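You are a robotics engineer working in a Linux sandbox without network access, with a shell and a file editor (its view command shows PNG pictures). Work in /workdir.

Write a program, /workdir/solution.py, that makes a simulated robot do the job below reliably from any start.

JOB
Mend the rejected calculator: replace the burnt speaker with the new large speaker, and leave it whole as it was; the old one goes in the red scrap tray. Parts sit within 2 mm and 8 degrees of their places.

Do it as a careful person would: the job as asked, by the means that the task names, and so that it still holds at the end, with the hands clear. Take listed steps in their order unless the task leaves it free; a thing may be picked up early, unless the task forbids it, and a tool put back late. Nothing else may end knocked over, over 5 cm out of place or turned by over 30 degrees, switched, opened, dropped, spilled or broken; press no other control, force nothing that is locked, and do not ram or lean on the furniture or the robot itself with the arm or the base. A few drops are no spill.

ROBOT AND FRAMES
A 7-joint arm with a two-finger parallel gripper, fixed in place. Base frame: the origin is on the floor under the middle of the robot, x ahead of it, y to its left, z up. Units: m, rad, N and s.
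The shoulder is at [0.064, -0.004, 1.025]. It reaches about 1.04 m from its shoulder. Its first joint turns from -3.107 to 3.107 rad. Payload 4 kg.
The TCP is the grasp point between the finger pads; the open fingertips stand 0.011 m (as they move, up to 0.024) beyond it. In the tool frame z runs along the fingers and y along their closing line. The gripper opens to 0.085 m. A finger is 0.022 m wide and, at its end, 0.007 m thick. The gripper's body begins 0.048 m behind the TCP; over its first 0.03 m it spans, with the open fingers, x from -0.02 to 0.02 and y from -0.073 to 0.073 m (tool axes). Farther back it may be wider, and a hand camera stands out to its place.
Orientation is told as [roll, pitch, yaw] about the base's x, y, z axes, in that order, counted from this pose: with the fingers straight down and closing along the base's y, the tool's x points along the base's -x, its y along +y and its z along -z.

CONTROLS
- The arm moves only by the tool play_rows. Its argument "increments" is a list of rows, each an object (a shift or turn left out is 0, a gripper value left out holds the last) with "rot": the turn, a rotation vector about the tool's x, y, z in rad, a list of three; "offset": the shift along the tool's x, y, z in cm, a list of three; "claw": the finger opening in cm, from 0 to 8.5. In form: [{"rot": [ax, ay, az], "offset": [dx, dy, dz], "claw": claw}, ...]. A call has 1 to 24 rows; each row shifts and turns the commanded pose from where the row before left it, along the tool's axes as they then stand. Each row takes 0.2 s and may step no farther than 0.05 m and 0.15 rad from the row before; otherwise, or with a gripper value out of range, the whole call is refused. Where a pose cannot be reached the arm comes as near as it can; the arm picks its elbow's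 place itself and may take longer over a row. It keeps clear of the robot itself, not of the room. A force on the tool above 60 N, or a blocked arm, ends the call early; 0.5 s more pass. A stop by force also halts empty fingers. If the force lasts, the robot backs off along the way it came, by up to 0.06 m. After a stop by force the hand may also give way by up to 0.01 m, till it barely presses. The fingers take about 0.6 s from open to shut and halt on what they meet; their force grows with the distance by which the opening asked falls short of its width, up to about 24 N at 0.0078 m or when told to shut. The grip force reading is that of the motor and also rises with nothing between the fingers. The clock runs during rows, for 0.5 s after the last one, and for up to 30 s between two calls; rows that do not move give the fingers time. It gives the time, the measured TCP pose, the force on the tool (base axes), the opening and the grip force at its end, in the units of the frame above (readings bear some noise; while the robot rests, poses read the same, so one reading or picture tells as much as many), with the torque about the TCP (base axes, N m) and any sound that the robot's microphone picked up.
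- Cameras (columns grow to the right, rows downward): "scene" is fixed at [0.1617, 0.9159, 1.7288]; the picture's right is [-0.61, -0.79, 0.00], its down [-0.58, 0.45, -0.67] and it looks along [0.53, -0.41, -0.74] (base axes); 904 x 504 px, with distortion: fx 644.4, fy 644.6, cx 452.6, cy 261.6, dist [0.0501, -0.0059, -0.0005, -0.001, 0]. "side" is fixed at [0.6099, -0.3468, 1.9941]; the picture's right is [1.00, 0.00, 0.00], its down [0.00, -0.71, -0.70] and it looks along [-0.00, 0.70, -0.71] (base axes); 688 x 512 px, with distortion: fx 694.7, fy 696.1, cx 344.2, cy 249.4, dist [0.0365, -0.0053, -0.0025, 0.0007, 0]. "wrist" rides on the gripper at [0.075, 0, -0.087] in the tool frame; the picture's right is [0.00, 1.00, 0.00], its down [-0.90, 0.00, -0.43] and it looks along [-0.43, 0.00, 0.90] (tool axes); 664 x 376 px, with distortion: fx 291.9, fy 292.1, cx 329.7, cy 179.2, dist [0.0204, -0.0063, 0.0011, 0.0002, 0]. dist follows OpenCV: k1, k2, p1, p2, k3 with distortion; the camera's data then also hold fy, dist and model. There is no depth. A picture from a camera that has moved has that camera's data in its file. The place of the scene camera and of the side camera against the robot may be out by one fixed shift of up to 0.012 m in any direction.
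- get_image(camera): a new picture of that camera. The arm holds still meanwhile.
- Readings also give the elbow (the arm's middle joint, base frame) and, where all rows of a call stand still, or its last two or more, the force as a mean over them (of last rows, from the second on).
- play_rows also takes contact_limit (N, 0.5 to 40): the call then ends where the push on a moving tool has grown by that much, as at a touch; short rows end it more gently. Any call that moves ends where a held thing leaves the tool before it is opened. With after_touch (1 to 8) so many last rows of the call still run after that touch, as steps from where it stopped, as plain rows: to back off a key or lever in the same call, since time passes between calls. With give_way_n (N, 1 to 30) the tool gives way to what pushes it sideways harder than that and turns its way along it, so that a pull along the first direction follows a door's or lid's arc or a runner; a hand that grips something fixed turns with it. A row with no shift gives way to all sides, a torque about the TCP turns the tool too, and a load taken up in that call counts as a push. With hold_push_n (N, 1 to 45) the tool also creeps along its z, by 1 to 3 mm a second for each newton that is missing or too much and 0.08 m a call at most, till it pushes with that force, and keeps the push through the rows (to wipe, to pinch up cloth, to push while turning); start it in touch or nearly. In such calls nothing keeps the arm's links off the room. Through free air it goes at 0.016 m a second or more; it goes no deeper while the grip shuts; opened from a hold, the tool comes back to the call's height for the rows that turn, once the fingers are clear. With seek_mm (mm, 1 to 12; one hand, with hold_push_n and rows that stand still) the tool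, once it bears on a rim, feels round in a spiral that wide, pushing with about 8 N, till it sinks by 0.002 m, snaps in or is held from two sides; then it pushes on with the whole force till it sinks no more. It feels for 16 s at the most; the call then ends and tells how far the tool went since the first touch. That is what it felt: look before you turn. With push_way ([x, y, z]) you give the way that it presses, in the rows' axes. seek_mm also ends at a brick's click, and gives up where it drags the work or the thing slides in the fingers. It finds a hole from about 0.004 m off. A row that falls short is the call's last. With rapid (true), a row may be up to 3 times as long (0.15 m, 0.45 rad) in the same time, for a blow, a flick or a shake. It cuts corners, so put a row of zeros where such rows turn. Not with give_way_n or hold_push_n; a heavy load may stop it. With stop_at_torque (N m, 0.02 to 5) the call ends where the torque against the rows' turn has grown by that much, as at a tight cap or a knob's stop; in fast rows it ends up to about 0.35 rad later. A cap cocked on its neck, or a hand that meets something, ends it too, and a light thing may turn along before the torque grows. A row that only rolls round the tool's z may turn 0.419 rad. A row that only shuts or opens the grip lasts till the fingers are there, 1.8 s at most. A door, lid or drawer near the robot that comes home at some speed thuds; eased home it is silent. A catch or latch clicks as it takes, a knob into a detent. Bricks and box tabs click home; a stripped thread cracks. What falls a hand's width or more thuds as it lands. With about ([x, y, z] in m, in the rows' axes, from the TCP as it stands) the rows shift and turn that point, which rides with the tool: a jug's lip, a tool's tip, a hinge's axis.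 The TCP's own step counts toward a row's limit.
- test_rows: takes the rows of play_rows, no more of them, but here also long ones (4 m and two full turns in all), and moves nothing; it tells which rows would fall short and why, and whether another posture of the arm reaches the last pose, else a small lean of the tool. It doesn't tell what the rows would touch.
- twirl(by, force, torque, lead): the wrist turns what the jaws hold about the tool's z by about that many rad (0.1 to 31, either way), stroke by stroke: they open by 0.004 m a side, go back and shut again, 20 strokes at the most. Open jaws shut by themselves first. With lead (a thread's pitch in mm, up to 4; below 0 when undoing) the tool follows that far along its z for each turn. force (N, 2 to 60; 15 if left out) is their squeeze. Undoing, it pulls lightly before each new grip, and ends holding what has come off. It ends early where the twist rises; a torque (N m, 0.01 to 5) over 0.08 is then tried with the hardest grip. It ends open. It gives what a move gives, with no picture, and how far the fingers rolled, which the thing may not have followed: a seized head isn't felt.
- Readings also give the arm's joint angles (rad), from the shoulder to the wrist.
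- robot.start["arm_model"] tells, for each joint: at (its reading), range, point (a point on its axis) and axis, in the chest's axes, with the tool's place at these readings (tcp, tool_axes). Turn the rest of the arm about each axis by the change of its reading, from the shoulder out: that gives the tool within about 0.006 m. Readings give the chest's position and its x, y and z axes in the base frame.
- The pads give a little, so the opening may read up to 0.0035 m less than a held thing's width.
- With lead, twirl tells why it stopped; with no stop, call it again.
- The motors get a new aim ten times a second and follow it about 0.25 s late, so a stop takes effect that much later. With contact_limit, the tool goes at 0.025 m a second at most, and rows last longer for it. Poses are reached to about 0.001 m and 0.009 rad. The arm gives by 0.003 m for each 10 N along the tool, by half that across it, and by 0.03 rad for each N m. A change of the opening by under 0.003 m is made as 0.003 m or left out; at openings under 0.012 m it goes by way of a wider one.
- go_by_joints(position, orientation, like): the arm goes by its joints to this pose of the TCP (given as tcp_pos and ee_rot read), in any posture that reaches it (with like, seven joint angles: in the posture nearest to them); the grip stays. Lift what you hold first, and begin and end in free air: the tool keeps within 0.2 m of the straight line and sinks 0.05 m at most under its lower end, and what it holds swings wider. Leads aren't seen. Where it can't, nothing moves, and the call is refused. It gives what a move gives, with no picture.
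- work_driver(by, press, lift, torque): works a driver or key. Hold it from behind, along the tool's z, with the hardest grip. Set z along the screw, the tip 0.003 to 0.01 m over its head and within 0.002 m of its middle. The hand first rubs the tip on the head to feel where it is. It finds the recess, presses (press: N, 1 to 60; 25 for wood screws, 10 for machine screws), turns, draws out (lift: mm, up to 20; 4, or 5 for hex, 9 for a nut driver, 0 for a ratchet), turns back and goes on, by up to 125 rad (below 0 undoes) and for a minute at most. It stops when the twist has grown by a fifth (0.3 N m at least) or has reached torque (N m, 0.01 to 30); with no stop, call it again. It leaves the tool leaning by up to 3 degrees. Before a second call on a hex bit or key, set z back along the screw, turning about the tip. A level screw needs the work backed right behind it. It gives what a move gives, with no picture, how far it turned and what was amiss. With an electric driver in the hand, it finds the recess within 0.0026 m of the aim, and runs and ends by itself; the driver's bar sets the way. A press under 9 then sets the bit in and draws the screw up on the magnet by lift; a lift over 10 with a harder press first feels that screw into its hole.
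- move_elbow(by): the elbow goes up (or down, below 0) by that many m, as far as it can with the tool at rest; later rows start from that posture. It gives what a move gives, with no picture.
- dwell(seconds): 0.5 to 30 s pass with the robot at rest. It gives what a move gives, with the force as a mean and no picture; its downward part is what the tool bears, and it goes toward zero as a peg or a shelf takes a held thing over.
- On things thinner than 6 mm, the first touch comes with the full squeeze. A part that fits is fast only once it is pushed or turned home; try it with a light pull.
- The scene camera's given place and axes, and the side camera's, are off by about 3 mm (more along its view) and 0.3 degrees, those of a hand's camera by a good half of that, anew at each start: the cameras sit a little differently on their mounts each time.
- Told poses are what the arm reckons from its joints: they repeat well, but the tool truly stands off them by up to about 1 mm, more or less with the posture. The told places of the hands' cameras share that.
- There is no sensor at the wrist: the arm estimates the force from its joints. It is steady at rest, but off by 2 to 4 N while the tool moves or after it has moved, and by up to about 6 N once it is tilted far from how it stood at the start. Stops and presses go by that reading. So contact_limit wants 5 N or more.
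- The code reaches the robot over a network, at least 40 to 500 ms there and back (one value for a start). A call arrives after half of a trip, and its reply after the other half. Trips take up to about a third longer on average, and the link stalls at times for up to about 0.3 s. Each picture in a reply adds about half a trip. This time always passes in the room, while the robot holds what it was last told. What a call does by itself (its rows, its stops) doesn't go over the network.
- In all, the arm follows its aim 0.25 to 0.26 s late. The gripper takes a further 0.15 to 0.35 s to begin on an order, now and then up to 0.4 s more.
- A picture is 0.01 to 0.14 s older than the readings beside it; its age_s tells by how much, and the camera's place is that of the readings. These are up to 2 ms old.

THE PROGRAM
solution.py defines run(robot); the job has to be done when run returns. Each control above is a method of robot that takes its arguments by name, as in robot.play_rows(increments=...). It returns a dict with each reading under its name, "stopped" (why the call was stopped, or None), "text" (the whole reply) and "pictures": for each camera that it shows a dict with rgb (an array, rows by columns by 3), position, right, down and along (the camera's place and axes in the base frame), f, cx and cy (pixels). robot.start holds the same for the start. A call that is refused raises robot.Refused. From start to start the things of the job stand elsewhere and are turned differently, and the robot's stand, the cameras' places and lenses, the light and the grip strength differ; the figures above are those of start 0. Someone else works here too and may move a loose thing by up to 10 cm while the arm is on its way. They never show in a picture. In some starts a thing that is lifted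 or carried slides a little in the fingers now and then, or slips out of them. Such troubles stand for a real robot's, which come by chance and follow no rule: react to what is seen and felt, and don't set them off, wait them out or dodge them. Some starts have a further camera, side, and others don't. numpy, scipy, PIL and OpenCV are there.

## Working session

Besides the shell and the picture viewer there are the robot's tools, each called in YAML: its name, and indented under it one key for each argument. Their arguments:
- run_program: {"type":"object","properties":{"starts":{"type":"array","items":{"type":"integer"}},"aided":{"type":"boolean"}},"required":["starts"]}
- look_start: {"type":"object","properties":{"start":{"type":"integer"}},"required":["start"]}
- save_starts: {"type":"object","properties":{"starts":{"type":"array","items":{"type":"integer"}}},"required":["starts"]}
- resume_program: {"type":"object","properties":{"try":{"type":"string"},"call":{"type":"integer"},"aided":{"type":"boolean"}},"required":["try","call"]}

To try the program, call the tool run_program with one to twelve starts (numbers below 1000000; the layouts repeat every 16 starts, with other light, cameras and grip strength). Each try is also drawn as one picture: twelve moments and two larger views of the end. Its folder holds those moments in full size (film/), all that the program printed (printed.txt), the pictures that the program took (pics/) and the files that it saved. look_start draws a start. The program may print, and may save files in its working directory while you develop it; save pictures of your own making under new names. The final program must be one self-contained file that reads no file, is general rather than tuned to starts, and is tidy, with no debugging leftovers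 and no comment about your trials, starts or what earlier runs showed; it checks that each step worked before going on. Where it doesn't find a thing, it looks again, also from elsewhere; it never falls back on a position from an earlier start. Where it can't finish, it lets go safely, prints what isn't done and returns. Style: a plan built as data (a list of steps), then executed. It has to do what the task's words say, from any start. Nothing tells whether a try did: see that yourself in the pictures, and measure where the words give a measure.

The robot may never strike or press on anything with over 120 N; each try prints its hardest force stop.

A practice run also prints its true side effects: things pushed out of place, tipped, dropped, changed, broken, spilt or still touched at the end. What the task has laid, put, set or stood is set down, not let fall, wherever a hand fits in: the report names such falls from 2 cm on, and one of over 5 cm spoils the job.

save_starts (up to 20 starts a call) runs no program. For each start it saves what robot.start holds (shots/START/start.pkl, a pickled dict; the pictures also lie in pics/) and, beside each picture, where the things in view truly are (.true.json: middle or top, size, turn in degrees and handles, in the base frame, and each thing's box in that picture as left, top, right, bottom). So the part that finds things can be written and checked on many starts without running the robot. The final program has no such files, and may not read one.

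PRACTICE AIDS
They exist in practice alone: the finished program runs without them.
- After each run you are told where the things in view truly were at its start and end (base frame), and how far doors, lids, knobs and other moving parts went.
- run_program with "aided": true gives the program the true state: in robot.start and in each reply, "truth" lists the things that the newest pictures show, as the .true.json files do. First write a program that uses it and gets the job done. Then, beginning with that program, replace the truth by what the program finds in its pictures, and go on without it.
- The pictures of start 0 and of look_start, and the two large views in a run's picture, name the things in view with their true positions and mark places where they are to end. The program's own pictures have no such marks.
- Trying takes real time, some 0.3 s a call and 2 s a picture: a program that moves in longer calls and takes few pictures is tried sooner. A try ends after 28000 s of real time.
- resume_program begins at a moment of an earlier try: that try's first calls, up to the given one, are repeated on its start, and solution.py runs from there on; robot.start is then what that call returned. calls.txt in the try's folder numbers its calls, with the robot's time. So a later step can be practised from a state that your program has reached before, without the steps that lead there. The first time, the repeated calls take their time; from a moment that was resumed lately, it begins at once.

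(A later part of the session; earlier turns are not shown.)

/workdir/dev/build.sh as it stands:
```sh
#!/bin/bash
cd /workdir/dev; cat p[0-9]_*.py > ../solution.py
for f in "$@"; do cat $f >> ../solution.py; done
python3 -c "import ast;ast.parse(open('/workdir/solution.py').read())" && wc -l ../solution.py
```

```bash
cd /workdir; cat dev/p6_job.py dev/p7_plan.py dev/harness.py
```

```text
# ---------------------------------------------------------------- the job

CASE_TOPS = (0.80, 0.73, 0.87, 0.66, 0.94)              # heights at which to look for the case
BEARINGS = (0.0, 0.6, -0.6, 1.2, -1.2)                  # to look round from, if it is not in sight
OUTLOOK = 0.175                                         # height over the case for wide views
OUTLOOKS = ((-0.25, -0.06), (0.02, -0.02), (0.2, -0.04))
NUDGES = (0, 0, 0.0008, -0.0008, 0, 0.0015, -0.0015, 0)  # along the case, one for each attempt
UNLATCH_PUSHES = (0.008, -0.008, 0.012)
PRESS_LAG = 0.025


class Job:
    def __init__(self, robot):
        self.robot = robot
        self.arm = Arm(robot)
        self.case = None
        self.bench = None
        self.places = {}        # where each loose thing was last seen
        self.attempt = 0

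    # ------------------------------------------------------------ getting to know the bench

    def find_calculator(self):
        pictures = self.robot.start["pictures"]
        names = sorted(pictures)
        views = [self.arm.view(name, pictures[name]) for name in names]
        home = self.arm.pose
        for turn in BEARINGS:
            if self.spot_case(views):
                return
            bearing = self.arm.bearing(home) + turn
            position = self.arm.shoulder + (0.45 * np.cos(bearing), 0.45 * np.sin(bearing), 0.1)
            self.arm.jump(upright(position, bearing - np.pi / 2))
            views = [self.arm.look(name) for name in names]
        if not self.spot_case(views):
            raise Unfinished("the calculator is nowhere to be seen")

    def spot_case(self, views):
        """Search the views for the case, and confirm a find from right above it."""
        for z in CASE_TOPS:
            for view in views:
                sighting = find_shut_case(view, self.arm.shoulder, 0.8, z)
                if sighting.sure:
                    self.arm.jump(raised(sighting.pose, OUTLOOK))
                    sighting = find_shut_case(self.arm.look(), sighting.pose[:2, 3], 0.1, sighting.pose[2, 3])
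                if sighting.sure:
                    self.case = sighting.pose
                    return True
        return False

    def calibrate_camera(self):
        """Views of the case from three sides tell how the hand camera really sits on its mount."""
        def placing(values, view):
            return inv(twisted(view.camera, values[6:])) @ twisted(self.case, values)

        views = []
        for turn in (-np.pi, -np.pi / 2, 0):
            self.arm.move(spun(raised(self.case, 0.046), turn), pause=2)
            views.append(self.arm.look())
        spread = (0.01, 0.01, 0.01, 1e-4, 1e-4, 0.05) + (0.002,) * 3 + (0.003,) * 3
        values, match, _ = adjust(SHUT_CASE, views, placing, spread, (10, 8, 6, 4, 3, 2, 2))
        if match < 0.6:
            raise Retry("the views of the case do not agree")
        self.case = twisted(self.case, values)
        self.arm.mount = twisted(self.arm.mount, values[6:])

    def feel_height(self):
        """Pictures cannot tell how high the camera sits; a touch on the hatch does."""
        self.arm.move(raised(self.case, 0.03))
        self.arm.set_fingers(0.028)
        self.arm.move(raised(self.case, 0.008), step=0.01)
        error = self.arm.sink(self.case[2, 3])
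        touched = self.arm.lag > 0.002
        self.arm.move(raised(self.case, 0.03))
        if not touched or abs(error) > 0.011:
            raise Retry("the hatch was not felt where it was seen")
        self.case = raised(self.case, error)
        self.arm.mount = motion(-error * UP) @ self.arm.mount

    def survey(self):
        self.arm.set_fingers(WIDE_OPEN)
        views = [self.look_from(hand) for hand in self.outlooks()]
        for thing in (TRAY, NEW_SPEAKER):
            sighting = best_of([find(thing.model, view, view.tool[:2, 3], 0.3, [self.bench_top]) for view in views])
            self.places[thing] = (sighting if sighting.sure else self.search(thing, self.case)).pose
        self.bench = Bench(self.case, views, self.places)
        self.places.update({part: seat_of(part, self.case) for part in (HATCH, BOARD, RETAINER, BURNT_SPEAKER)})

    # ------------------------------------------------------------ the steps of the repair

    def take_out(self, part):
        self.pick(part)
        self.park(part)

    def scrap(self, part):
        def in_tray():
            floor = self.places[TRAY][:3, 3] + TRAY_FLOOR * UP
            return self.roomiest([upright(floor, yaw_of(self.case) + k * np.pi / 4) for k in range(8)], part)

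        self.pick(part)
        self.approach(TRAY, lambda: in_tray() @ inv(self.arm.held))
        self.set_down(part, in_tray())
        self.resight(TRAY)
        inside = (inv(self.places[TRAY]) @ self.places[part])[:3, 3]
        if np.any(np.abs(inside[:2]) > (TRAY.room - part.size[0] / 2) / 2) or inside[2] > TRAY.size[2] / 2:
            raise Retry(f"the {part.name} is not in the tray")

    def put_in(self, part):
        self.pick(part)
        if self.attempt == len(NUDGES) // 2:
            self.park(part)
            self.pick(part)
        self.travel(seat_of(part, self.case) @ inv(self.arm.held))
        self.line_up(part)
        self.arm.sounds = ""
        seated = seat_of(part, self.case) @ inv(self.arm.held)
        if self.arm.sink(seated[2, 3], lag=0.004) > 0.0038:
            raise Retry(f"the {part.name} did not sink into its seat")
        if part.latched:
            self.press_home(part, seated[2, 3])
        self.let_go(part)
        self.check_seated(part)

    def withdraw(self):
        self.arm.move(at_height(self.arm.aim, self.case[2, 3] + 0.12))

    def give_up(self):
        """Set down what the hand holds, and get clear of the work."""
        if self.bench is None:
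            return
        part = self.arm.part
        with suppress(Retry, Unfinished, self.robot.Refused):
            if part is not None and not self.holds_in_seat():
                self.park(part)
        with suppress(Retry, Unfinished, self.robot.Refused):
            if self.arm.part is not None:
                self.arm.sink(self.bench_top)
                self.let_go(part)
            self.withdraw()

    # ------------------------------------------------------------ looking

    @property
    def bench_top(self):
        return self.case[2, 3] - CASE_HEIGHT

    def supports(self, thing):
        """The heights at which the thing may rest level."""
        if thing is TRAY:
            return [self.bench_top]
        return [self.bench_top, self.bench_top + TRAY_FLOOR, self.case[2, 3] - thing.depth, self.case[2, 3]]

    def outlooks(self):
        return [self.case @ motion((x, y, OUTLOOK)) for x, y in OUTLOOKS]

    def look_from(self, hand):
        self.travel(hand)
        return self.arm.look()

    def search(self, thing, near):
        """Look for a thing from farther off and from other sides."""
        if self.arm.part is None:
            self.arm.set_fingers(WIDE_OPEN)
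        above = upright((*near[:2, 3], self.case[2, 3] + 0.09), self.arm.bearing(near))
        for hand in [spun(above, turn) for turn in (-np.pi / 2, np.pi / 2)] + self.outlooks():
            sighting = find(thing.model, self.look_from(hand), hand[:2, 3], 0.25, self.supports(thing))
            if sighting.sure:
                return sighting
        raise Unfinished(f"the {thing.name} is nowhere to be seen")

    def resight(self, thing):
        """Bring the thing's place up to date; tells whether it is still where it was."""
        last, view = self.places[thing], self.arm.look()
        sighting = settle(thing.model, view, last, self.supports(thing))
        if sighting.score < 0.8:
            sighting = best_of([sighting, find(thing.model, view, last[:2, 3], 0.13, self.supports(thing))], 0.03)
        unmoved = sighting.plausible and distance(last, sighting.pose) < 0.004
        if not (unmoved or sighting.sure):
            sighting = self.search(thing, last)
        self.places[thing] = spun_towards(sighting.pose, yaw_of(last), thing.model.period)
        return unmoved

    def sight_case(self, view):
        """The case has a little play in its fixture."""
        sighting = fit(CASE, view, self.case, IN_FIXTURE)
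        if sighting.match < 0.4:
            raise Retry("the case is not to be made out")
        return sighting.pose

    def measure_grip(self, view):
        """See how the part sits in the fingers now; returns its pose."""
        hand = view.tool @ HAND
        sighting = fit_in_fingers(self.arm.part, view, hand @ self.arm.held)
        if sighting.plausible:
            self.arm.held = inv(hand) @ sighting.pose
        return hand @ self.arm.held

    def check_seated(self, part):
        view = self.arm.look()
        seat = seat_of(part, self.sight_case(view))
        sighting = settle(part.model, view, seat, [seat[2, 3]])
        self.places[part] = sighting.pose
        if not sighting.sure or distance(seat, sighting.pose) > 0.002 or norm(lean_of(sighting.pose)) > 3 * DEG:
            raise Retry(f"the {part.name} does not sit in its place")

    # ------------------------------------------------------------ handling

    def clear_height(self):
        """The height at which the fingers and what they hold pass over the case."""
        if self.arm.part is None:
            return self.case[2, 3] + 0.025
        ends = np.outer((-0.5, 0.5), (self.arm.part.size[0], 0, 0))
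        return self.case[2, 3] + 0.012 - carry(self.arm.held, ends)[:, 2].min()

    def rise(self, z=0.0):
        z = max(z, self.clear_height())
        if self.arm.aim[2, 3] < z - 0.002:
            self.arm.move(at_height(self.arm.aim, z), step=0.02, pause=1)

    def travel(self, hand):
        """Go to above the pose, clear of the case."""
        z = max(hand[2, 3], self.clear_height())
        self.rise(min(z, self.clear_height() + 0.02))
        self.arm.move(at_height(hand, z), step=0.04 if self.arm.part is None else 0.03, pause=1)

    def approach(self, thing, goal):
        """Bring the hand just over goal(), which follows the thing if that has been moved."""
        def hover():
            return goal() @ motion((0, 0, thing.size[2] + 0.006))

        for _ in range(5):
            self.travel(hover())
            if self.resight(thing):
                self.arm.move(hover(), step=0.02, pause=1)
                if self.resight(thing):
                    return
        raise Retry(f"the {thing.name} does not stay in one place")

    def others(self, *things):
        return {thing: pose for thing, pose in self.places.items() if thing not in things}

    def roomiest(self, poses, part):
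        """Of equally good poses of a part, the one that the hand gets at best."""
        def cost(pose):
            return (self.bench.crowding(pose, part.opening, self.others(part))
                    + 10 * (abs(self.arm.wrist_angle(pose)) > WRIST_LIMIT)
                    + 0.1 * abs(wrapped(yaw_of(pose) - yaw_of(self.case))))

        return min(poses, key=cost)

    def pose_to_grip(self, part):
        """The part's pose, turned to the yaw at which the hand takes it."""
        pose, period = self.places[part], part.model.period
        if part.is_round or abs(self.arm.wrist_angle(pose)) > WRIST_LIMIT:
            return self.roomiest([spun(pose, turn) for turn in np.arange(0, 2 * np.pi, period)], part)
        return pose

    def pick(self, part):
        def goal():
            return self.pose_to_grip(part) @ motion((0, 0, part.grip_height))

        if self.arm.part is None:
            self.arm.set_fingers(part.opening)
            self.approach(part, goal)
            self.arm.set_fingers(part.opening)
            self.arm.move(goal(), step=0.008, pause=1)
            if self.arm.lag > 0.004:
                raise Retry(f"the fingers met something over the {part.name}")
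            self.arm.shut_on(part, self.pose_to_grip(part))
        if part.latched and self.holds_in_seat():
            self.unlatch(part)
        self.rise()

    def holds_in_seat(self):
        return distance(self.arm.pose @ self.arm.held, seat_of(self.arm.part, self.case)) < 0.004

    def unlatch(self, part):
        """The case lies loose, so it is pushed against its fixture's wall while the part is pulled."""
        self.arm.relax()
        start = self.arm.aim
        for push in UNLATCH_PUSHES:
            self.arm.sounds = ""
            for pull in np.arange(0, 0.0161, 0.002):
                self.arm.move(start @ motion((0, push, pull)), step=0.004)
                if "pop" in self.arm.sounds or self.arm.pose[2, 3] > start[2, 3] + 0.004:
                    break
            self.arm.move(raised(start, max(pull, 0.006)))
            if "pop" in self.arm.sounds:
                return
            view = self.arm.look()
            if self.measure_grip(view)[2, 3] > seat_of(part, self.sight_case(view))[2, 3] + 0.003:
                return
            self.arm.move(start, step=0.004)
        raise Retry(f"the {part.name} does not come out")

    def park(self, part):
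        spot = self.bench.free_spot(part, self.others(part), self.arm.shoulder, UPRIGHT_REACH)
        self.travel(spot @ inv(self.arm.held))
        self.set_down(part, spot)

    def set_down(self, part, spot):
        self.measure_grip(self.arm.look())
        hand = spot @ inv(self.arm.held)
        self.arm.move(raised(hand, 0.008), step=0.015)
        if self.arm.sink(hand[2, 3]) > 0.012:
            self.bench.block(spot, part.room)
            raise Retry(f"something is in the way of the {part.name}")
        self.let_go(part)
        self.places[part] = spot
        self.resight(part)

    def let_go(self, part):
        self.arm.relax()
        self.places[part] = self.arm.pose @ self.arm.held
        self.arm.set_fingers(part.opening)
        self.rise(self.places[part][2, 3] + part.size[2] + 0.015)

    def line_up(self, part):
        """Hold the part just over its seat, by comparing it with the case in one picture."""
        for _ in range(4):
            view = self.arm.look()
            pose = self.measure_grip(view)
            wanted = seat_of(part, self.sight_case(view)) @ motion((NUDGES[self.attempt], 0, part.entry + 0.003))
            hand = wanted @ inv(pose) @ self.arm.aim
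            if flat_distance(wanted, pose) > 0.002:
                self.arm.move(at_height(hand, max(hand[2, 3], self.arm.aim[2, 3])), step=0.01)
            self.arm.move(hand, step=0.01, pause=1)
            if flat_distance(wanted, pose) < 0.0007 and distance(wanted, pose) < 0.003:
                return

    def press_home(self, part, z):
        while "snap" not in self.arm.sounds:
            if self.arm.lag > PRESS_LAG or self.arm.aim[2, 3] < z - PRESS_LAG - 0.008:
                self.arm.relax()
                raise Retry(f"the {part.name} did not latch")
            self.arm.move(raised(self.arm.aim, -0.003), step=0.003)


def seat_of(part, case):
    return case @ motion((0, 0, -part.depth))


# ---------------------------------------------------------------- the plan

@dataclass
class Step:
    text: str
    action: Callable
    parts: tuple = ()


PLAN = [
    Step("find the calculator", Job.find_calculator),
    Step("calibrate the hand camera", Job.calibrate_camera),
    Step("feel the height of the case", Job.feel_height),
    Step("find the tray, the new speaker and free places", Job.survey),
    Step("take the hatch off", Job.take_out, (HATCH,)),
    Step("take the voice board out", Job.take_out, (BOARD,)),
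    Step("take the retainer out", Job.take_out, (RETAINER,)),
    Step("lay the burnt speaker in the scrap tray", Job.scrap, (BURNT_SPEAKER,)),
    Step("put the new speaker in", Job.put_in, (NEW_SPEAKER,)),
    Step("put the retainer back", Job.put_in, (RETAINER,)),
    Step("put the voice board back", Job.put_in, (BOARD,)),
    Step("put the hatch back", Job.put_in, (HATCH,)),
    Step("take the hand away", Job.withdraw),
]


def perform(job, step):
    """Carry out a step, beginning it again as long as there are attempts left."""
    for job.attempt in range(len(NUDGES)):
        try:
            step.action(job, *step.parts)
            return
        except (Retry, job.robot.Refused) as setback:
            print(f"{step.text}: {setback}")
            if isinstance(setback, Dropped):
                job.places[setback.part] = setback.pose
    raise Unfinished("every attempt failed")


def run(robot):
    job = Job(robot)
    for index, step in enumerate(PLAN):
        try:
            perform(job, step)
        except Unfinished as reason:
            job.give_up()
            print(f"Stopped, because {reason}. Not done: " + "; ".join(left.text for left in PLAN[index:]) + ".")
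            return
    print("The calculator has its new speaker and is whole again; the burnt one is in the scrap tray.")


# ================================================================ development harness
import os, time, traceback, pickle
np.set_printoptions(precision=1, suppress=True, linewidth=200)
_SH={'service hatch':HATCH,'rejected calculator':'C','voice board':BOARD,'speaker retainer':RETAINER,'burnt speaker':BURNT_SPEAKER,'large speaker':NEW_SPEAKER,'scrap tray':TRAY}
class _Log:
    job=None; n=0; pics=0; truth={}; f=None; t=0; step=''
def _say(*a): print(f'{_Log.n:3d} {_Log.t:6.1f}',*a,file=_Log.f); _Log.f.flush()
def _rel(P):
    j=_Log.job; C=j.case if j.case is not None else np.eye(4); E=inv(C)@P
    return f"({E[0,3]*1e3:.1f},{E[1,3]*1e3:.1f},{E[2,3]*1e3:.1f} y{yaw_of(E)/DEG:.1f} l{lean_of(E)[0]/DEG:.1f},{lean_of(E)[1]/DEG:.1f})"
def _true(th):
    t=_Log.truth.get(th)
    if t is None: return ''
    z=t['foot_top_z'][1] if th=='C' else t['centre'][2]-th.size[2]/2
    return f" TRUE{_rel(upright([*t['centre'][:2],z],np.radians(t['yaw'])))[:-10]} t{t.get('tilt')})"
class _Robot:
    def __init__(s,r): s.r=r; s.start=r.start; s.Refused=r.Refused
    def __getattr__(s,name):
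        def call(**kw):
            if name=='play_rows' and 'SABOTAGE' in globals():
                out=SABOTAGE(s.r,kw)
                if out is not None: return out
            out=getattr(s.r,name)(**kw); _Log.n+=1; _Log.t=out.get('t',_Log.t)
            if 'truth' in out and name=='get_image': _Log.truth={_SH[t['name']]:t for t in out['truth'] if t['name'] in _SH and 'centre' in t}
            return out
        return call
def _wrap(cls,name,after):
    old=getattr(cls,name)
    def new(self,*a,**k):
        r=old(self,*a,**k); after(self,r,*a,**k); return r
    setattr(cls,name,new)
_note=Arm.note
def _n(self,reading,aim):
    try: _note(self,reading,aim)
    finally:
        F=np.array(reading['contact_force'])
        _say('   arm',_rel(self.pose),f"lag {self.lag*1e3:.1f} F{F} op {reading['opening']*1e3:.1f} q7 {reading['joint angles'][6]:.2f}",reading.get('heard',''),reading['stopped'] or '')
Arm.note=_n
_look=Arm.look
def _l(self,name='wrist'):
    pic=self.robot.get_image(camera=name)['pictures'][name]; v=self.view(name,pic); j=_Log.job
    _say('   look',name,_Log.pics)
    if SAVE: pickle.dump(dict(pic=pic,camera=v.camera,tool=v.tool,opening=v.opening,case=j.case,held=self.held,part=self.part and self.part.name,places={k.name:p for k,p in j.places.items()},truth={getattr(k,'name',k):t for k,t in _Log.truth.items()},step=_Log.step),open(f'v{_Log.pics}.pkl','wb'))
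    _Log.pics+=1; return v
Arm.look=_l
def _wrapf(name,after):
    old=globals()[name]
    def new(*a,**k):
        r=old(*a,**k); after(r,*a,**k); return r
    globals()[name]=new
_depth=[0]
_find=find
def find(*a,**k):
    _depth[0]+=1
    try: r=_find(*a,**k)
    finally: _depth[0]-=1
    _say(' find',_rel(r.pose),f'm {r.match:.2f} s {r.seen:.2f}'); return r
_wrapf('settle',lambda r,*a,**k: _depth[0] or _say(' settle',_rel(r.pose),f'm {r.match:.2f} s {r.seen:.2f}'))
_wrapf('find_shut_case',lambda r,*a,**k: _say(' case?',_rel(r.pose),f'm {r.match:.2f} s {r.seen:.2f}'))
_wrapf('fit_in_fingers',lambda r,p,v,g: _say(' infingers',p.name,_rel(r.pose),f'm {r.match:.2f} held',(inv(v.tool@HAND)@r.pose)[:3,3]*1e3,turn_of(inv(v.tool@HAND)@r.pose)/DEG,_true(p)))
_wrap(Job,'resight',lambda s,r,th: _say(' resight',th.name,r,_rel(s.places[th]),_true(th)))
_wrap(Job,'sight_case',lambda s,r,v: _say(' case',_rel(r),_true('C')))
_wrap(Arm,'sink',lambda s,r,*a,**k: _say(' sink',round(r*1e3,1)))
_wrap(Job,'feel_height',lambda s,r: _say(' mount',(inv(s.arm.told_mount)@s.arm.mount)[:3,3]*1e3,turn_of(inv(s.arm.told_mount)@s.arm.mount)/DEG,'case z',round(s.case[2,3],4)))
_perform=perform
def perform(job,step):
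    _Log.job=job; _Log.step=step.text; _say('STEP',step.text)
    def action(job,*a):
        try: step.action(job,*a)
        except Exception as e: _say('EXC',type(e).__name__,e); raise
    _perform(job,Step(step.text,action,step.parts))
_run=run
SAVE=True
def run(robot):
    _Log.f=open('log.txt','w'); t0=time.process_time()
    _run(_Robot(robot)); print(f'calls {_Log.n} pics {_Log.pics} t {_Log.t:.0f} cpu {time.process_time()-t0:.0f}')
```

```bash
cd /workdir; dev/build.sh harness.py; nproc; ls runs | tail -3
```

```text
1184 ../solution.py
2
015_start6
015_start9
016_start1
```

run_program:
  starts: [100,101,102,103,104,105]

```text
start 100: the program ran to its end; ended at 285 s after 221 calls; force stops 0; side effects: none; picture: runs/017_start100/film.png
truly, at the start (base frame, m): large speaker middle [0.539, 0.33, 0.767], turned 27.0 degrees; service hatch middle [0.463, 0.52, 0.804], turned -45.0 degrees; red scrap tray top [0.614, 0.412, 0.764], turned -90.0 degrees; rejected calculator middle [0.463, 0.52, 0.783], turned -45.0 degrees
truly, at the end (base frame, m): large speaker middle [0.464, 0.519, 0.777], turned 90.0 degrees; service hatch middle [0.464, 0.52, 0.804], turned -45.0 degrees; burnt speaker middle [0.612, 0.412, 0.771], turned -46.0 degrees; red scrap tray top [0.614, 0.412, 0.764], turned -91.0 degrees; rejected calculator middle [0.464, 0.52, 0.783], turned -45.0 degrees; scrap tray middle [0.614, 0.412, 0.772], turned -91.0 degrees; marker pen middle [0.643, 0.643, 0.769], turned -39.0 degrees; hand brush middle [0.7, 0.488, 0.799], turned -42.0 degrees; cross screwdriver middle [0.693, 0.693, 0.775], turned -49.0 degrees; pliers middle [0.746, 0.743, 0.768], turned -37.0 degrees; desk fan vanes middle [0.501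, 0.913, 1.025], turned to 0.0 degrees (shut 0.0, open 180.0); desk fan speed dial middle [0.473, 0.908, 0.807], turned to 0.0 degrees (shut 0.0, open 120.0); desk fan middle [0.542, 0.92, 0.959], turned -80.0 degrees
truly, parts that move: desk fan vanes turns from 0 (shut) to 180 (open) degrees: 0 at the start, 0 to 0 on the way, 0 at the end; desk fan speed dial turns from 0 (shut) to 120 (open) degrees: 0 at the start, 0 to 0 on the way, 0 at the end; top drawer unit drawer slides from 0 (shut) to 455 (open) mm: 0 at the start, 0 to 0 on the way, 0 at the end
put the retainer back: the retainer did not sink into its seat
put the retainer back: the retainer did not sink into its seat
The calculator has its new speaker and is whole again; the burnt one is in the scrap tray.
calls 221 pics 54 t 285 cpu 10

start 101: the program ran to its end; ended at 235 s after 200 calls; force stops 0; side effects: rp case was pushed out of place; picture: runs/017_start101/film.png
truly, at the start (base frame, m): large speaker middle [0.434, 0.294, 0.767], turned 1.0 degrees; service hatch middle [0.392, 0.449, 0.804], turned -45.0 degrees; red scrap tray top [0.567, 0.235, 0.764], turned -27.0 degrees; rejected calculator middle [0.392, 0.449, 0.783], turned -45.0 degrees
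truly, at the end (base frame, m): large speaker middle [0.46, 0.289, 0.786], turned -90.0 degrees; speaker retainer middle [0.391, 0.451, 0.77], turned -45.0 degrees; voice board middle [0.18, 0.586, 0.765], turned -135.0 degrees; service hatch middle [0.24, 0.533, 0.768], turned -135.0 degrees; burnt speaker middle [0.567, 0.235, 0.771], turned -45.0 degrees; red scrap tray top [0.567, 0.235, 0.764], turned -27.0 degrees; rejected calculator middle [0.459, 0.289, 0.791], turned -135.0 degrees; marker pen middle [0.573, 0.573, 0.769], turned -39.0 degrees; hand brush middle [0.63, 0.417, 0.799], turned -42.0 degrees; scrap tray middle [0.567, 0.235, 0.772], turned -27.0 degrees; cross screwdriver middle [0.622, 0.622, 0.775], turned -49.0 degrees; pliers middle [0.675, 0.672, 0.768], turned -37.0 degrees; desk fan vanes middle [0.431, 0.842, 1.025], turned to 0.0 degrees (shut 0.0, open 180.0); desk fan speed dial middle [0.402, 0.837, 0.807], turned to 0.0 degrees (shut 0.0, open 120.0); desk fan middle [0.471, 0.849, 0.959], turned -80.0 degrees
truly, parts that move: desk fan vanes turns from 0 (shut) to 180 (open) degrees: 0 at the start, 0 to 0 on the way, 0 at the end; desk fan speed dial turns from 0 (shut) to 120 (open) degrees: 0 at the start, 0 to 0 on the way, 0 at the end; top drawer unit drawer slides from 0 (shut) to 455 (open) mm: 0 at the start, 0 to 0 on the way, 0 at the end
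put the retainer back: the retainer does not sit in its place
put the retainer back: the case is not to be made out
put the retainer back: the case is not to be made out
put the retainer back: the case is not to be made out
put the retainer back: something is in the way of the retainer
put the retainer back: the case is not to be made out
put the retainer back: the case is not to be made out
put the retainer back: the case is not to be made out
Stopped, because every attempt failed. Not done: put the retainer back; put the voice board back; put the hatch back; take the hand away.
calls 200 pics 50 t 235 cpu 9

start 102: the program ran to its end; ended at 281 s after 220 calls; force stops 0; side effects: none; picture: runs/017_start102/film.png
truly, at the start (base frame, m): large speaker middle [0.52, 0.276, 0.767], turned -174.0 degrees; service hatch middle [0.463, 0.449, 0.804], turned -45.0 degrees; red scrap tray top [0.63, 0.329, 0.764], turned -173.0 degrees; rejected calculator middle [0.463, 0.449, 0.783], turned -45.0 degrees; scrap tray middle [0.63, 0.329, 0.772], turned -173.0 degrees
truly, at the end (base frame, m): large speaker middle [0.463, 0.45, 0.777], turned 180.0 degrees; service hatch middle [0.463, 0.449, 0.804], turned -45.0 degrees; burnt speaker middle [0.63, 0.328, 0.771], turned -45.0 degrees; red scrap tray top [0.63, 0.329, 0.764], turned -173.0 degrees; rejected calculator middle [0.463, 0.449, 0.783], turned -45.0 degrees; scrap tray middle [0.63, 0.329, 0.772], turned -173.0 degrees; marker pen middle [0.643, 0.573, 0.769], turned -39.0 degrees; hand brush middle [0.7, 0.417, 0.799], turned -42.0 degrees; cross screwdriver middle [0.693, 0.623, 0.775], turned -49.0 degrees; pliers middle [0.745, 0.672, 0.768], turned -37.0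 degrees; desk fan vanes middle [0.501, 0.842, 1.025], turned to 0.0 degrees (shut 0.0, open 180.0); desk fan speed dial middle [0.473, 0.837, 0.807], turned to 0.0 degrees (shut 0.0, open 120.0); desk fan middle [0.542, 0.85, 0.959], turned -80.0 degrees
truly, parts that move: desk fan vanes turns from 0 (shut) to 180 (open) degrees: 0 at the start, 0 to 0 on the way, 0 at the end; desk fan speed dial turns from 0 (shut) to 120 (open) degrees: 0 at the start, 0 to 0 on the way, 0 at the end; top drawer unit drawer slides from 0 (shut) to 455 (open) mm: 0 at the start, 0 to 0 on the way, 0 at the end
take the retainer out: the retainer slipped out of the fingers
The calculator has its new speaker and is whole again; the burnt one is in the scrap tray.
calls 220 pics 54 t 281 cpu 10

start 103: the program ran to its end; ended at 230 s after 204 calls; force stops 0; side effects: none; picture: runs/017_start103/film.png
truly, at the start (base frame, m): large speaker middle [0.601, 0.352, 0.767], turned 114.0 degrees; service hatch middle [0.534, 0.52, 0.804], turned -45.0 degrees; red scrap tray top [0.703, 0.424, 0.764], turned -49.0 degrees; rejected calculator middle [0.534, 0.52, 0.783], turned -45.0 degrees
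truly, at the end (base frame, m): large speaker middle [0.534, 0.521, 0.777], turned 135.0 degrees; service hatch middle [0.534, 0.52, 0.804], turned -45.0 degrees; burnt speaker middle [0.701, 0.422, 0.771], turned -46.0 degrees; red scrap tray top [0.703, 0.424, 0.764], turned -49.0 degrees; rejected calculator middle [0.534, 0.52, 0.783], turned -45.0 degrees; scrap tray middle [0.703, 0.424, 0.772], turned -49.0 degrees; marker pen middle [0.714, 0.644, 0.769], turned -39.0 degrees; hand brush middle [0.771, 0.488, 0.799], turned -42.0 degrees; cross screwdriver middle [0.763, 0.693, 0.775], turned -49.0 degrees; pliers middle [0.816, 0.743, 0.768], turned -37.0 degrees; desk fan vanes middle [0.572, 0.913, 1.025], turned to 0.0 degrees (shut 0.0, open 180.0); desk fan speed dial middle [0.543, 0.908, 0.807], turned to 0.0 degrees (shut 0.0, open 120.0); desk fan middle [0.613, 0.92, 0.959], turned -80.0 degrees
truly, parts that move: desk fan vanes turns from 0 (shut) to 180 (open) degrees: 0 at the start, 0 to 0 on the way, 0 at the end; desk fan speed dial turns from 0 (shut) to 120 (open) degrees: 0 at the start, 0 to 0 on the way, 0 at the end; top drawer unit drawer slides from 0 (shut) to 455 (open) mm: 0 at the start, 0 to 0 on the way, 0 at the end
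The calculator has its new speaker and is whole again; the burnt one is in the scrap tray.
calls 204 pics 48 t 230 cpu 8

start 104: the program ran to its end; ended at 232 s after 199 calls; force stops 0; side effects: none; picture: runs/017_start104/film.png
truly, at the start (base frame, m): large speaker middle [0.543, 0.316, 0.767], turned -105.0 degrees; service hatch middle [0.428, 0.414, 0.804], turned -45.0 degrees; red scrap tray top [0.62, 0.235, 0.764], turned -26.0 degrees; scrap tray middle [0.62, 0.235, 0.772], turned -26.0 degrees
truly, at the end (base frame, m): large speaker middle [0.428, 0.414, 0.777], turned -90.0 degrees; service hatch middle [0.428, 0.414, 0.804], turned -45.0 degrees; burnt speaker middle [0.618, 0.237, 0.771], turned -45.0 degrees; red scrap tray top [0.62, 0.235, 0.764], turned -26.0 degrees; rejected calculator middle [0.428, 0.414, 0.783], turned -45.0 degrees; marker pen middle [0.608, 0.538, 0.769], turned -39.0 degrees; hand brush middle [0.665, 0.382, 0.799], turned -42.0 degrees; scrap tray middle [0.62, 0.235, 0.772], turned -26.0 degrees; cross screwdriver middle [0.657, 0.587, 0.775], turned -49.0 degrees; pliers middle [0.71, 0.637, 0.768], turned -37.0 degrees; desk fan vanes middle [0.466, 0.807, 1.025], turned to 0.0 degrees (shut 0.0, open 180.0); desk fan speed dial middle [0.437, 0.802, 0.807], turned to 0.0 degrees (shut 0.0, open 120.0); desk fan middle [0.507, 0.814, 0.959], turned -80.0 degrees
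truly, parts that move: desk fan vanes turns from 0 (shut) to 180 (open) degrees: 0 at the start, 0 to 0 on the way, 0 at the end; desk fan speed dial turns from 0 (shut) to 120 (open) degrees: 0 at the start, 0 to 0 on the way, 0 at the end; top drawer unit drawer slides from 0 (shut) to 455 (open) mm: 0 at the start, 0 to 0 on the way, 0 at the end
The calculator has its new speaker and is whole again; the burnt one is in the scrap tray.
calls 199 pics 47 t 232 cpu 8

start 105: the program ran to its end; ended at 257 s after 205 calls; force stops 0; side effects: none; picture: runs/017_start105/film.png
truly, at the start (base frame, m): large speaker middle [0.525, 0.362, 0.767], turned -32.0 degrees; service hatch middle [0.463, 0.52, 0.804], turned -45.0 degrees; red scrap tray top [0.641, 0.405, 0.764], turned -60.0 degrees; rejected calculator middle [0.463, 0.52, 0.783], turned -45.0 degrees
truly, at the end (base frame, m): large speaker middle [0.462, 0.519, 0.777], turned 6.0 degrees; service hatch middle [0.463, 0.52, 0.804], turned -45.0 degrees; burnt speaker middle [0.641, 0.404, 0.771], turned -45.0 degrees; red scrap tray top [0.641, 0.406, 0.764], turned -60.0 degrees; rejected calculator middle [0.463, 0.52, 0.783], turned -45.0 degrees; scrap tray middle [0.641, 0.406, 0.772], turned -60.0 degrees; marker pen middle [0.643, 0.644, 0.769], turned -39.0 degrees; hand brush middle [0.7, 0.488, 0.799], turned -42.0 degrees; cross screwdriver middle [0.693, 0.693, 0.775], turned -49.0 degrees; pliers middle [0.745, 0.743, 0.768], turned -37.0 degrees; desk fan vanes middle [0.501, 0.913, 1.025], turned to 0.0 degrees (shut 0.0, open 180.0); desk fan speed dial middle [0.473, 0.908, 0.807], turned to 0.0 degrees (shut 0.0, open 120.0); desk fan middle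 [0.542, 0.92, 0.959], turned -80.0 degrees
truly, parts that move: desk fan vanes turns from 0 (shut) to 180 (open) degrees: 0 at the start, 0 to 0 on the way, 0 at the end; desk fan speed dial turns from 0 (shut) to 120 (open) degrees: 0 at the start, 0 to 0 on the way, 0 at the end; top drawer unit drawer slides from 0 (shut) to 455 (open) mm: 0 at the start, 0 to 0 on the way, 0 at the end
The calculator has its new speaker and is whole again; the burnt one is in the scrap tray.
calls 205 pics 48 t 257 cpu 8
```

```bash
cd /workdir; awk '/STEP put the retainer back/{f=1} f' runs/017_start101/log.txt | cut -c1-200 | head -90
```

```text
132  162.0 STEP put the retainer back
133  163.5    arm (1.3,0.4,27.0 y0.3 l-0.1,-1.5) lag 2.0 F[0.8 0.  0.3] op 39.6 q7 1.29  
134  166.8    arm (-215.9,62.0,25.9 y-90.1 l0.1,-0.1) lag 0.9 F[0.3 0.2 0.3] op 39.6 q7 -0.39  
135  166.8    look wrist 33
135  166.8  settle (-215.7,62.9,-40.0 y-90.2 l-0.0,0.0) m 1.00 s 1.00
135  166.8  resight retainer True (-215.7,62.9,-40.0 y-90.2 l-0.0,0.0) 
136  168.5    arm (-215.6,62.1,-20.5 y-90.1 l0.1,-0.1) lag 1.7 F[ 2.9  0.3 -0.5] op 39.6 q7 -0.38  
137  168.5    look wrist 34
137  168.5  settle (-215.4,62.8,-40.0 y-90.1 l-0.0,0.0) m 0.93 s 1.00
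137  168.5  resight retainer True (-215.4,62.8,-40.0 y-90.1 l-0.0,0.0) 
138  170.2    arm (-215.8,62.6,-36.4 y-90.1 l0.1,-0.1) lag 1.8 F[ 0.5  0.5 -0.1] op 39.6 q7 -0.38  
139  171.6    arm (-215.7,62.7,-36.2 y-90.1 l0.2,-0.1) lag 2.0 F[ 0.2  0.3 -1. ] op 28.0 q7 -0.38  
140  173.0    arm (-216.3,61.9,15.6 y-90.1 l0.1,-0.1) lag 1.8 F[-0.4  0.2  1. ] op 28.0 q7 -0.39  
141  176.3    arm (-0.9,-0.2,16.1 y-0.2 l-0.3,0.1) lag 2.3 F[ 1.1  0.8 -0.4] op 28.0 q7 1.30  
142  176.3    look wrist 35
142  176.3  infingers retainer (-1.4,-0.4,12.4 y-0.2 l-0.3,0.8) m 0.87 held [-0.7 -0.3 -3.1] [ 0.   0.8 -0. ] 
142  176.3  case (0.0,0.1,-0.0 y0.0 l0.0,0.0) 
143  178.0    arm (1.2,-0.1,-9.8 y0.3 l0.5,-0.9) lag 1.8 F[ 0.4  0.4 -0.7] op 28.0 q7 1.30  
144  178.0    look wrist 36
144  178.0  infingers retainer (1.3,0.0,-14.0 y0.3 l0.4,-0.7) m 0.90 held [-0.  -0.3 -4.1] [0.  0.2 0.1] 
144  178.0  case (0.1,0.1,0.3 y0.0 l0.0,-0.0) 
145  179.4    arm (-0.3,0.4,-8.1 y0.2 l-0.2,-0.2) lag 2.2 F[ 1.8 -0.1  1.9] op 28.0 q7 1.31  
146  179.4    look wrist 37
146  179.4  infingers retainer (-0.1,-0.0,-12.5 y0.2 l-0.2,-0.1) m 0.90 held [-0.1 -0.3 -4. ] [0.  0.2 0. ] 
146  179.4  case (0.3,-0.2,0.2 y0.0 l0.0,-0.0) 
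147  180.8    arm (0.4,-0.2,-8.2 y0.2 l-0.1,-0.2) lag 2.3 F[ 0.1  1.2 -0.2] op 28.0 q7 1.31  
148  181.8    arm (0.7,-0.3,-15.0 y0.2 l-0.2,-0.2) lag 1.5 F[-1.   1.6  0.1] op 28.0 q7 1.31  
149  182.9    arm (0.5,-0.0,-20.4 y0.2 l-0.1,-0.2) lag 2.1 F[ 0.3 -1.4 -0.3] op 28.0 q7 1.31  
150  183.9    arm (0.4,0.6,-20.8 y-0.1 l0.3,-0.0) lag 7.7 F[-1.4 -2.6 11. ] op 28.0 q7 1.30  
150  183.9  sink 1.2
151  184.8    arm (0.4,0.6,-20.9 y-0.1 l0.4,-0.0) lag 10.6 F[-1.2 -3.6 15.4] op 28.0 q7 1.30  
152  185.6    arm (0.8,0.4,-22.0 y-0.2 l0.3,0.1) lag 12.5 F[-2.4 -4.5 20.5] op 28.0 q7 1.30 snap 
153  186.7    arm (0.2,-0.1,-21.7 y-0.2 l0.2,-0.0) lag 0.8 F[ 0.2  1.4 -0.4] op 28.0 q7 1.30  
154  187.9    arm (0.1,0.1,-20.2 y-0.2 l0.2,-0.0) lag 2.3 F[-0.2  0.7 -0.7] op 38.8 q7 1.30  
155  189.4    arm (0.3,-0.4,26.5 y-0.2 l0.2,-0.0) lag 1.5 F[0.6 0.3 0.4] op 38.8 q7 1.31  
156  189.4    look wrist 38
156  189.4  case (-0.3,-0.5,0.1 y0.0 l0.0,0.0) 
156  189.4  settle (1.8,-0.4,-28.6 y-0.0 l0.2,-0.7) m 1.00 s 1.00
156  189.4 EXC Retry the retainer does not sit in its place
157  190.7    arm (1.4,-1.1,26.8 y-0.2 l0.2,-0.7) lag 1.8 F[0.3 1.5 1.1] op 38.8 q7 1.30  
158  190.7    look wrist 39
158  190.7  settle (0.1,-0.4,-26.0 y-0.0 l-0.0,0.0) m 0.94 s 1.00
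158  190.7  resight retainer True (0.1,-0.4,-26.0 y-0.0 l-0.0,0.0) 
159  192.3    arm (0.1,-0.7,-6.6 y-0.2 l-0.1,-0.3) lag 1.6 F[-0.4 -0.5  0.6] op 38.8 q7 1.29  
160  192.3    look wrist 40
160  192.3  settle (0.5,-0.1,-26.0 y0.1 l-0.0,0.0) m 0.88 s 1.00
160  192.3  resight retainer True (0.5,-0.1,-26.0 y0.1 l-0.0,0.0) 
161  194.0    arm (0.2,-0.1,-22.0 y0.3 l0.0,-0.3) lag 2.2 F[3.1 2.1 0.8] op 38.4 q7 1.29  
162  195.3    arm (0.3,-0.1,-23.1 y0.3 l0.1,-0.3) lag 1.1 F[ 1.9  0.4 -0.3] op 28.0 q7 1.29  
163  196.1    arm (0.3,-0.1,-23.1 y0.3 l0.1,-0.3) lag 0.5 F[ 2.1  2.1 -0.3] op 28.0 q7 1.29  
164  197.2    arm (0.6,0.8,-22.7 y0.2 l-0.2,-0.3) lag 0.9 F[-7.4 -9.2  1. ] op 28.0 q7 1.30  
165  198.0    arm (0.6,0.8,-22.3 y0.3 l-0.6,-0.2) lag -0.7 F[-7.1 -9.6 -1.5] op 28.0 q7 1.30  
166  198.9    arm (0.7,0.7,-22.4 y0.2 l-0.8,-0.2) lag -2.8 F[-6.4 -9.8 -2.7] op 28.0 q7 1.30  
167  199.8    arm (0.3,0.4,-21.5 y0.2 l-1.1,-0.1) lag -3.9 F[-5.8 -8.5 -5. ] op 28.0 q7 1.30  
168  200.7    arm (0.7,0.6,-18.6 y0.3 l-0.9,-0.0) lag -3.0 F[-4.8 -5.7 -2.9] op 28.0 q7 1.31  
169  201.5    arm (0.7,-0.2,-15.0 y0.2 l0.1,0.0) lag 0.6 F[ 2.3  1.9 -2.7] op 28.0 q7 1.30  
170  201.5    look wrist 41
170  201.5  infingers retainer (0.6,-0.3,-17.2 y0.0 l0.1,1.0) m 0.84 held [-0.4 -0.2 -2.1] [ 0.   1.  -0.2] 
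170  201.5 EXC Retry the case is not to be made out
171  203.1    arm (-0.1,-1.1,16.2 y0.2 l-0.0,0.1) lag 1.5 F[ 0.5  0.6 -5. ] op 28.0 q7 1.32  
172  204.1    arm (0.1,-0.4,16.4 y0.2 l0.0,-1.1) lag 1.7 F[ 0.8  0.6 -3. ] op 28.0 q7 1.30  
173  204.1    look wrist 42
173  204.1  infingers retainer (0.4,-0.7,13.5 y-0.1 l-0.0,-0.7) m 0.85 held [-0.  -0.2 -2.6] [ 0.   0.5 -0.2] 
173  204.1 EXC Retry the case is not to be made out
174  205.5    arm (-0.0,-0.5,16.5 y0.2 l0.0,-0.4) lag 1.6 F[ 0.2  1.1 -3.7] op 28.0 q7 1.31  
175  205.5    look wrist 43
175  205.5  infingers retainer (-0.1,-0.6,14.0 y-0.0 l-0.1,0.4) m 0.83 held [-0.3 -0.2 -2.1] [ 0.   0.9 -0.1] 
175  205.5 EXC Retry the case is not to be made out
176  209.1    arm (160.4,-69.2,16.6 y-89.7 l-1.0,0.2) lag 1.9 F[ 0.9 -0.9 -3.4] op 28.0 q7 0.32  
177  209.1    look wrist 44
177  209.1  infingers retainer (160.6,-69.7,13.2 y-89.8 l-1.3,0.2) m 0.81 held [ 0.7 -0.3 -3.5] [ 0.  -0.3 -0. ] 
178  210.7    arm (159.9,-66.3,-14.0 y-90.0 l0.9,-0.7) lag 14.5 F[-5.  -2.2 17.9] op 28.4 q7 0.32 pop 
178  210.7  sink 22.5
178  210.7 EXC Retry something is in the way of the retainer
179  212.3    arm (160.1,-68.2,17.6 y-90.0 l0.3,-0.1) lag 1.9 F[ 1.7  2.2 -1.4] op 28.4 q7 0.31  
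180  215.6    arm (-1.0,-0.6,17.4 y-0.1 l0.1,0.3) lag 1.7 F[ 1.5  1.1 -0.2] op 28.4 q7 1.30  
181  215.6    look wrist 45
181  215.6  infingers retainer (-0.1,-1.4,14.7 y-0.0 l0.0,1.1) m 0.62 held [ 0.6 -0.7 -2.7] [0.  0.9 0.2] 
181  215.6  case (-1.0,0.1,-7.3 y0.0 l0.0,0.0) 
182  217.6    arm (-0.2,1.2,-18.2 y0.3 l0.0,-0.5) lag 1.1 F[ 1.2 -0.1  1.4] op 28.4 q7 1.29  
183  217.6    look wrist 46
183  217.6  infingers retainer (2.0,0.9,-22.8 y0.5 l0.0,-1.1) m 0.69 held [ 2.  -0.7 -4.5] [ 0.  -0.6  0.3] 
183  217.6 EXC Retry the case is not to be made out
184  218.7    arm (-0.2,1.4,-17.1 y0.3 l-0.3,-0.8) lag 1.6 F[ 0.7  2.  -0.7] op 28.4 q7 1.29  
185  220.0    arm (-0.6,8.8,-17.1 y0.2 l-0.4,-0.8) lag 1.6 F[-0.3  1.5 -0.9] op 28.4 q7 1.29  
186  220.8    arm (-0.5,8.8,-14.7 y0.3 l-0.3,-0.8) lag 2.0 F[ 1.   0.1 -1.2] op 28.4 q7 1.29  
187  221.7    arm (0.1,1.2,-10.7 y0.3 l-0.2,-0.9) lag 2.0 F[ 1.3 -0.5  0.3] op 28.4 q7 1.30  
188  221.7    look wrist 47
188  221.7  infingers retainer (2.3,0.3,-15.5 y0.5 l-0.3,-1.4) m 0.65 held [ 2.  -0.7 -4.6] [ 0.  -0.5  0.3] 
188  221.7 EXC Retry the case is not to be made out
```

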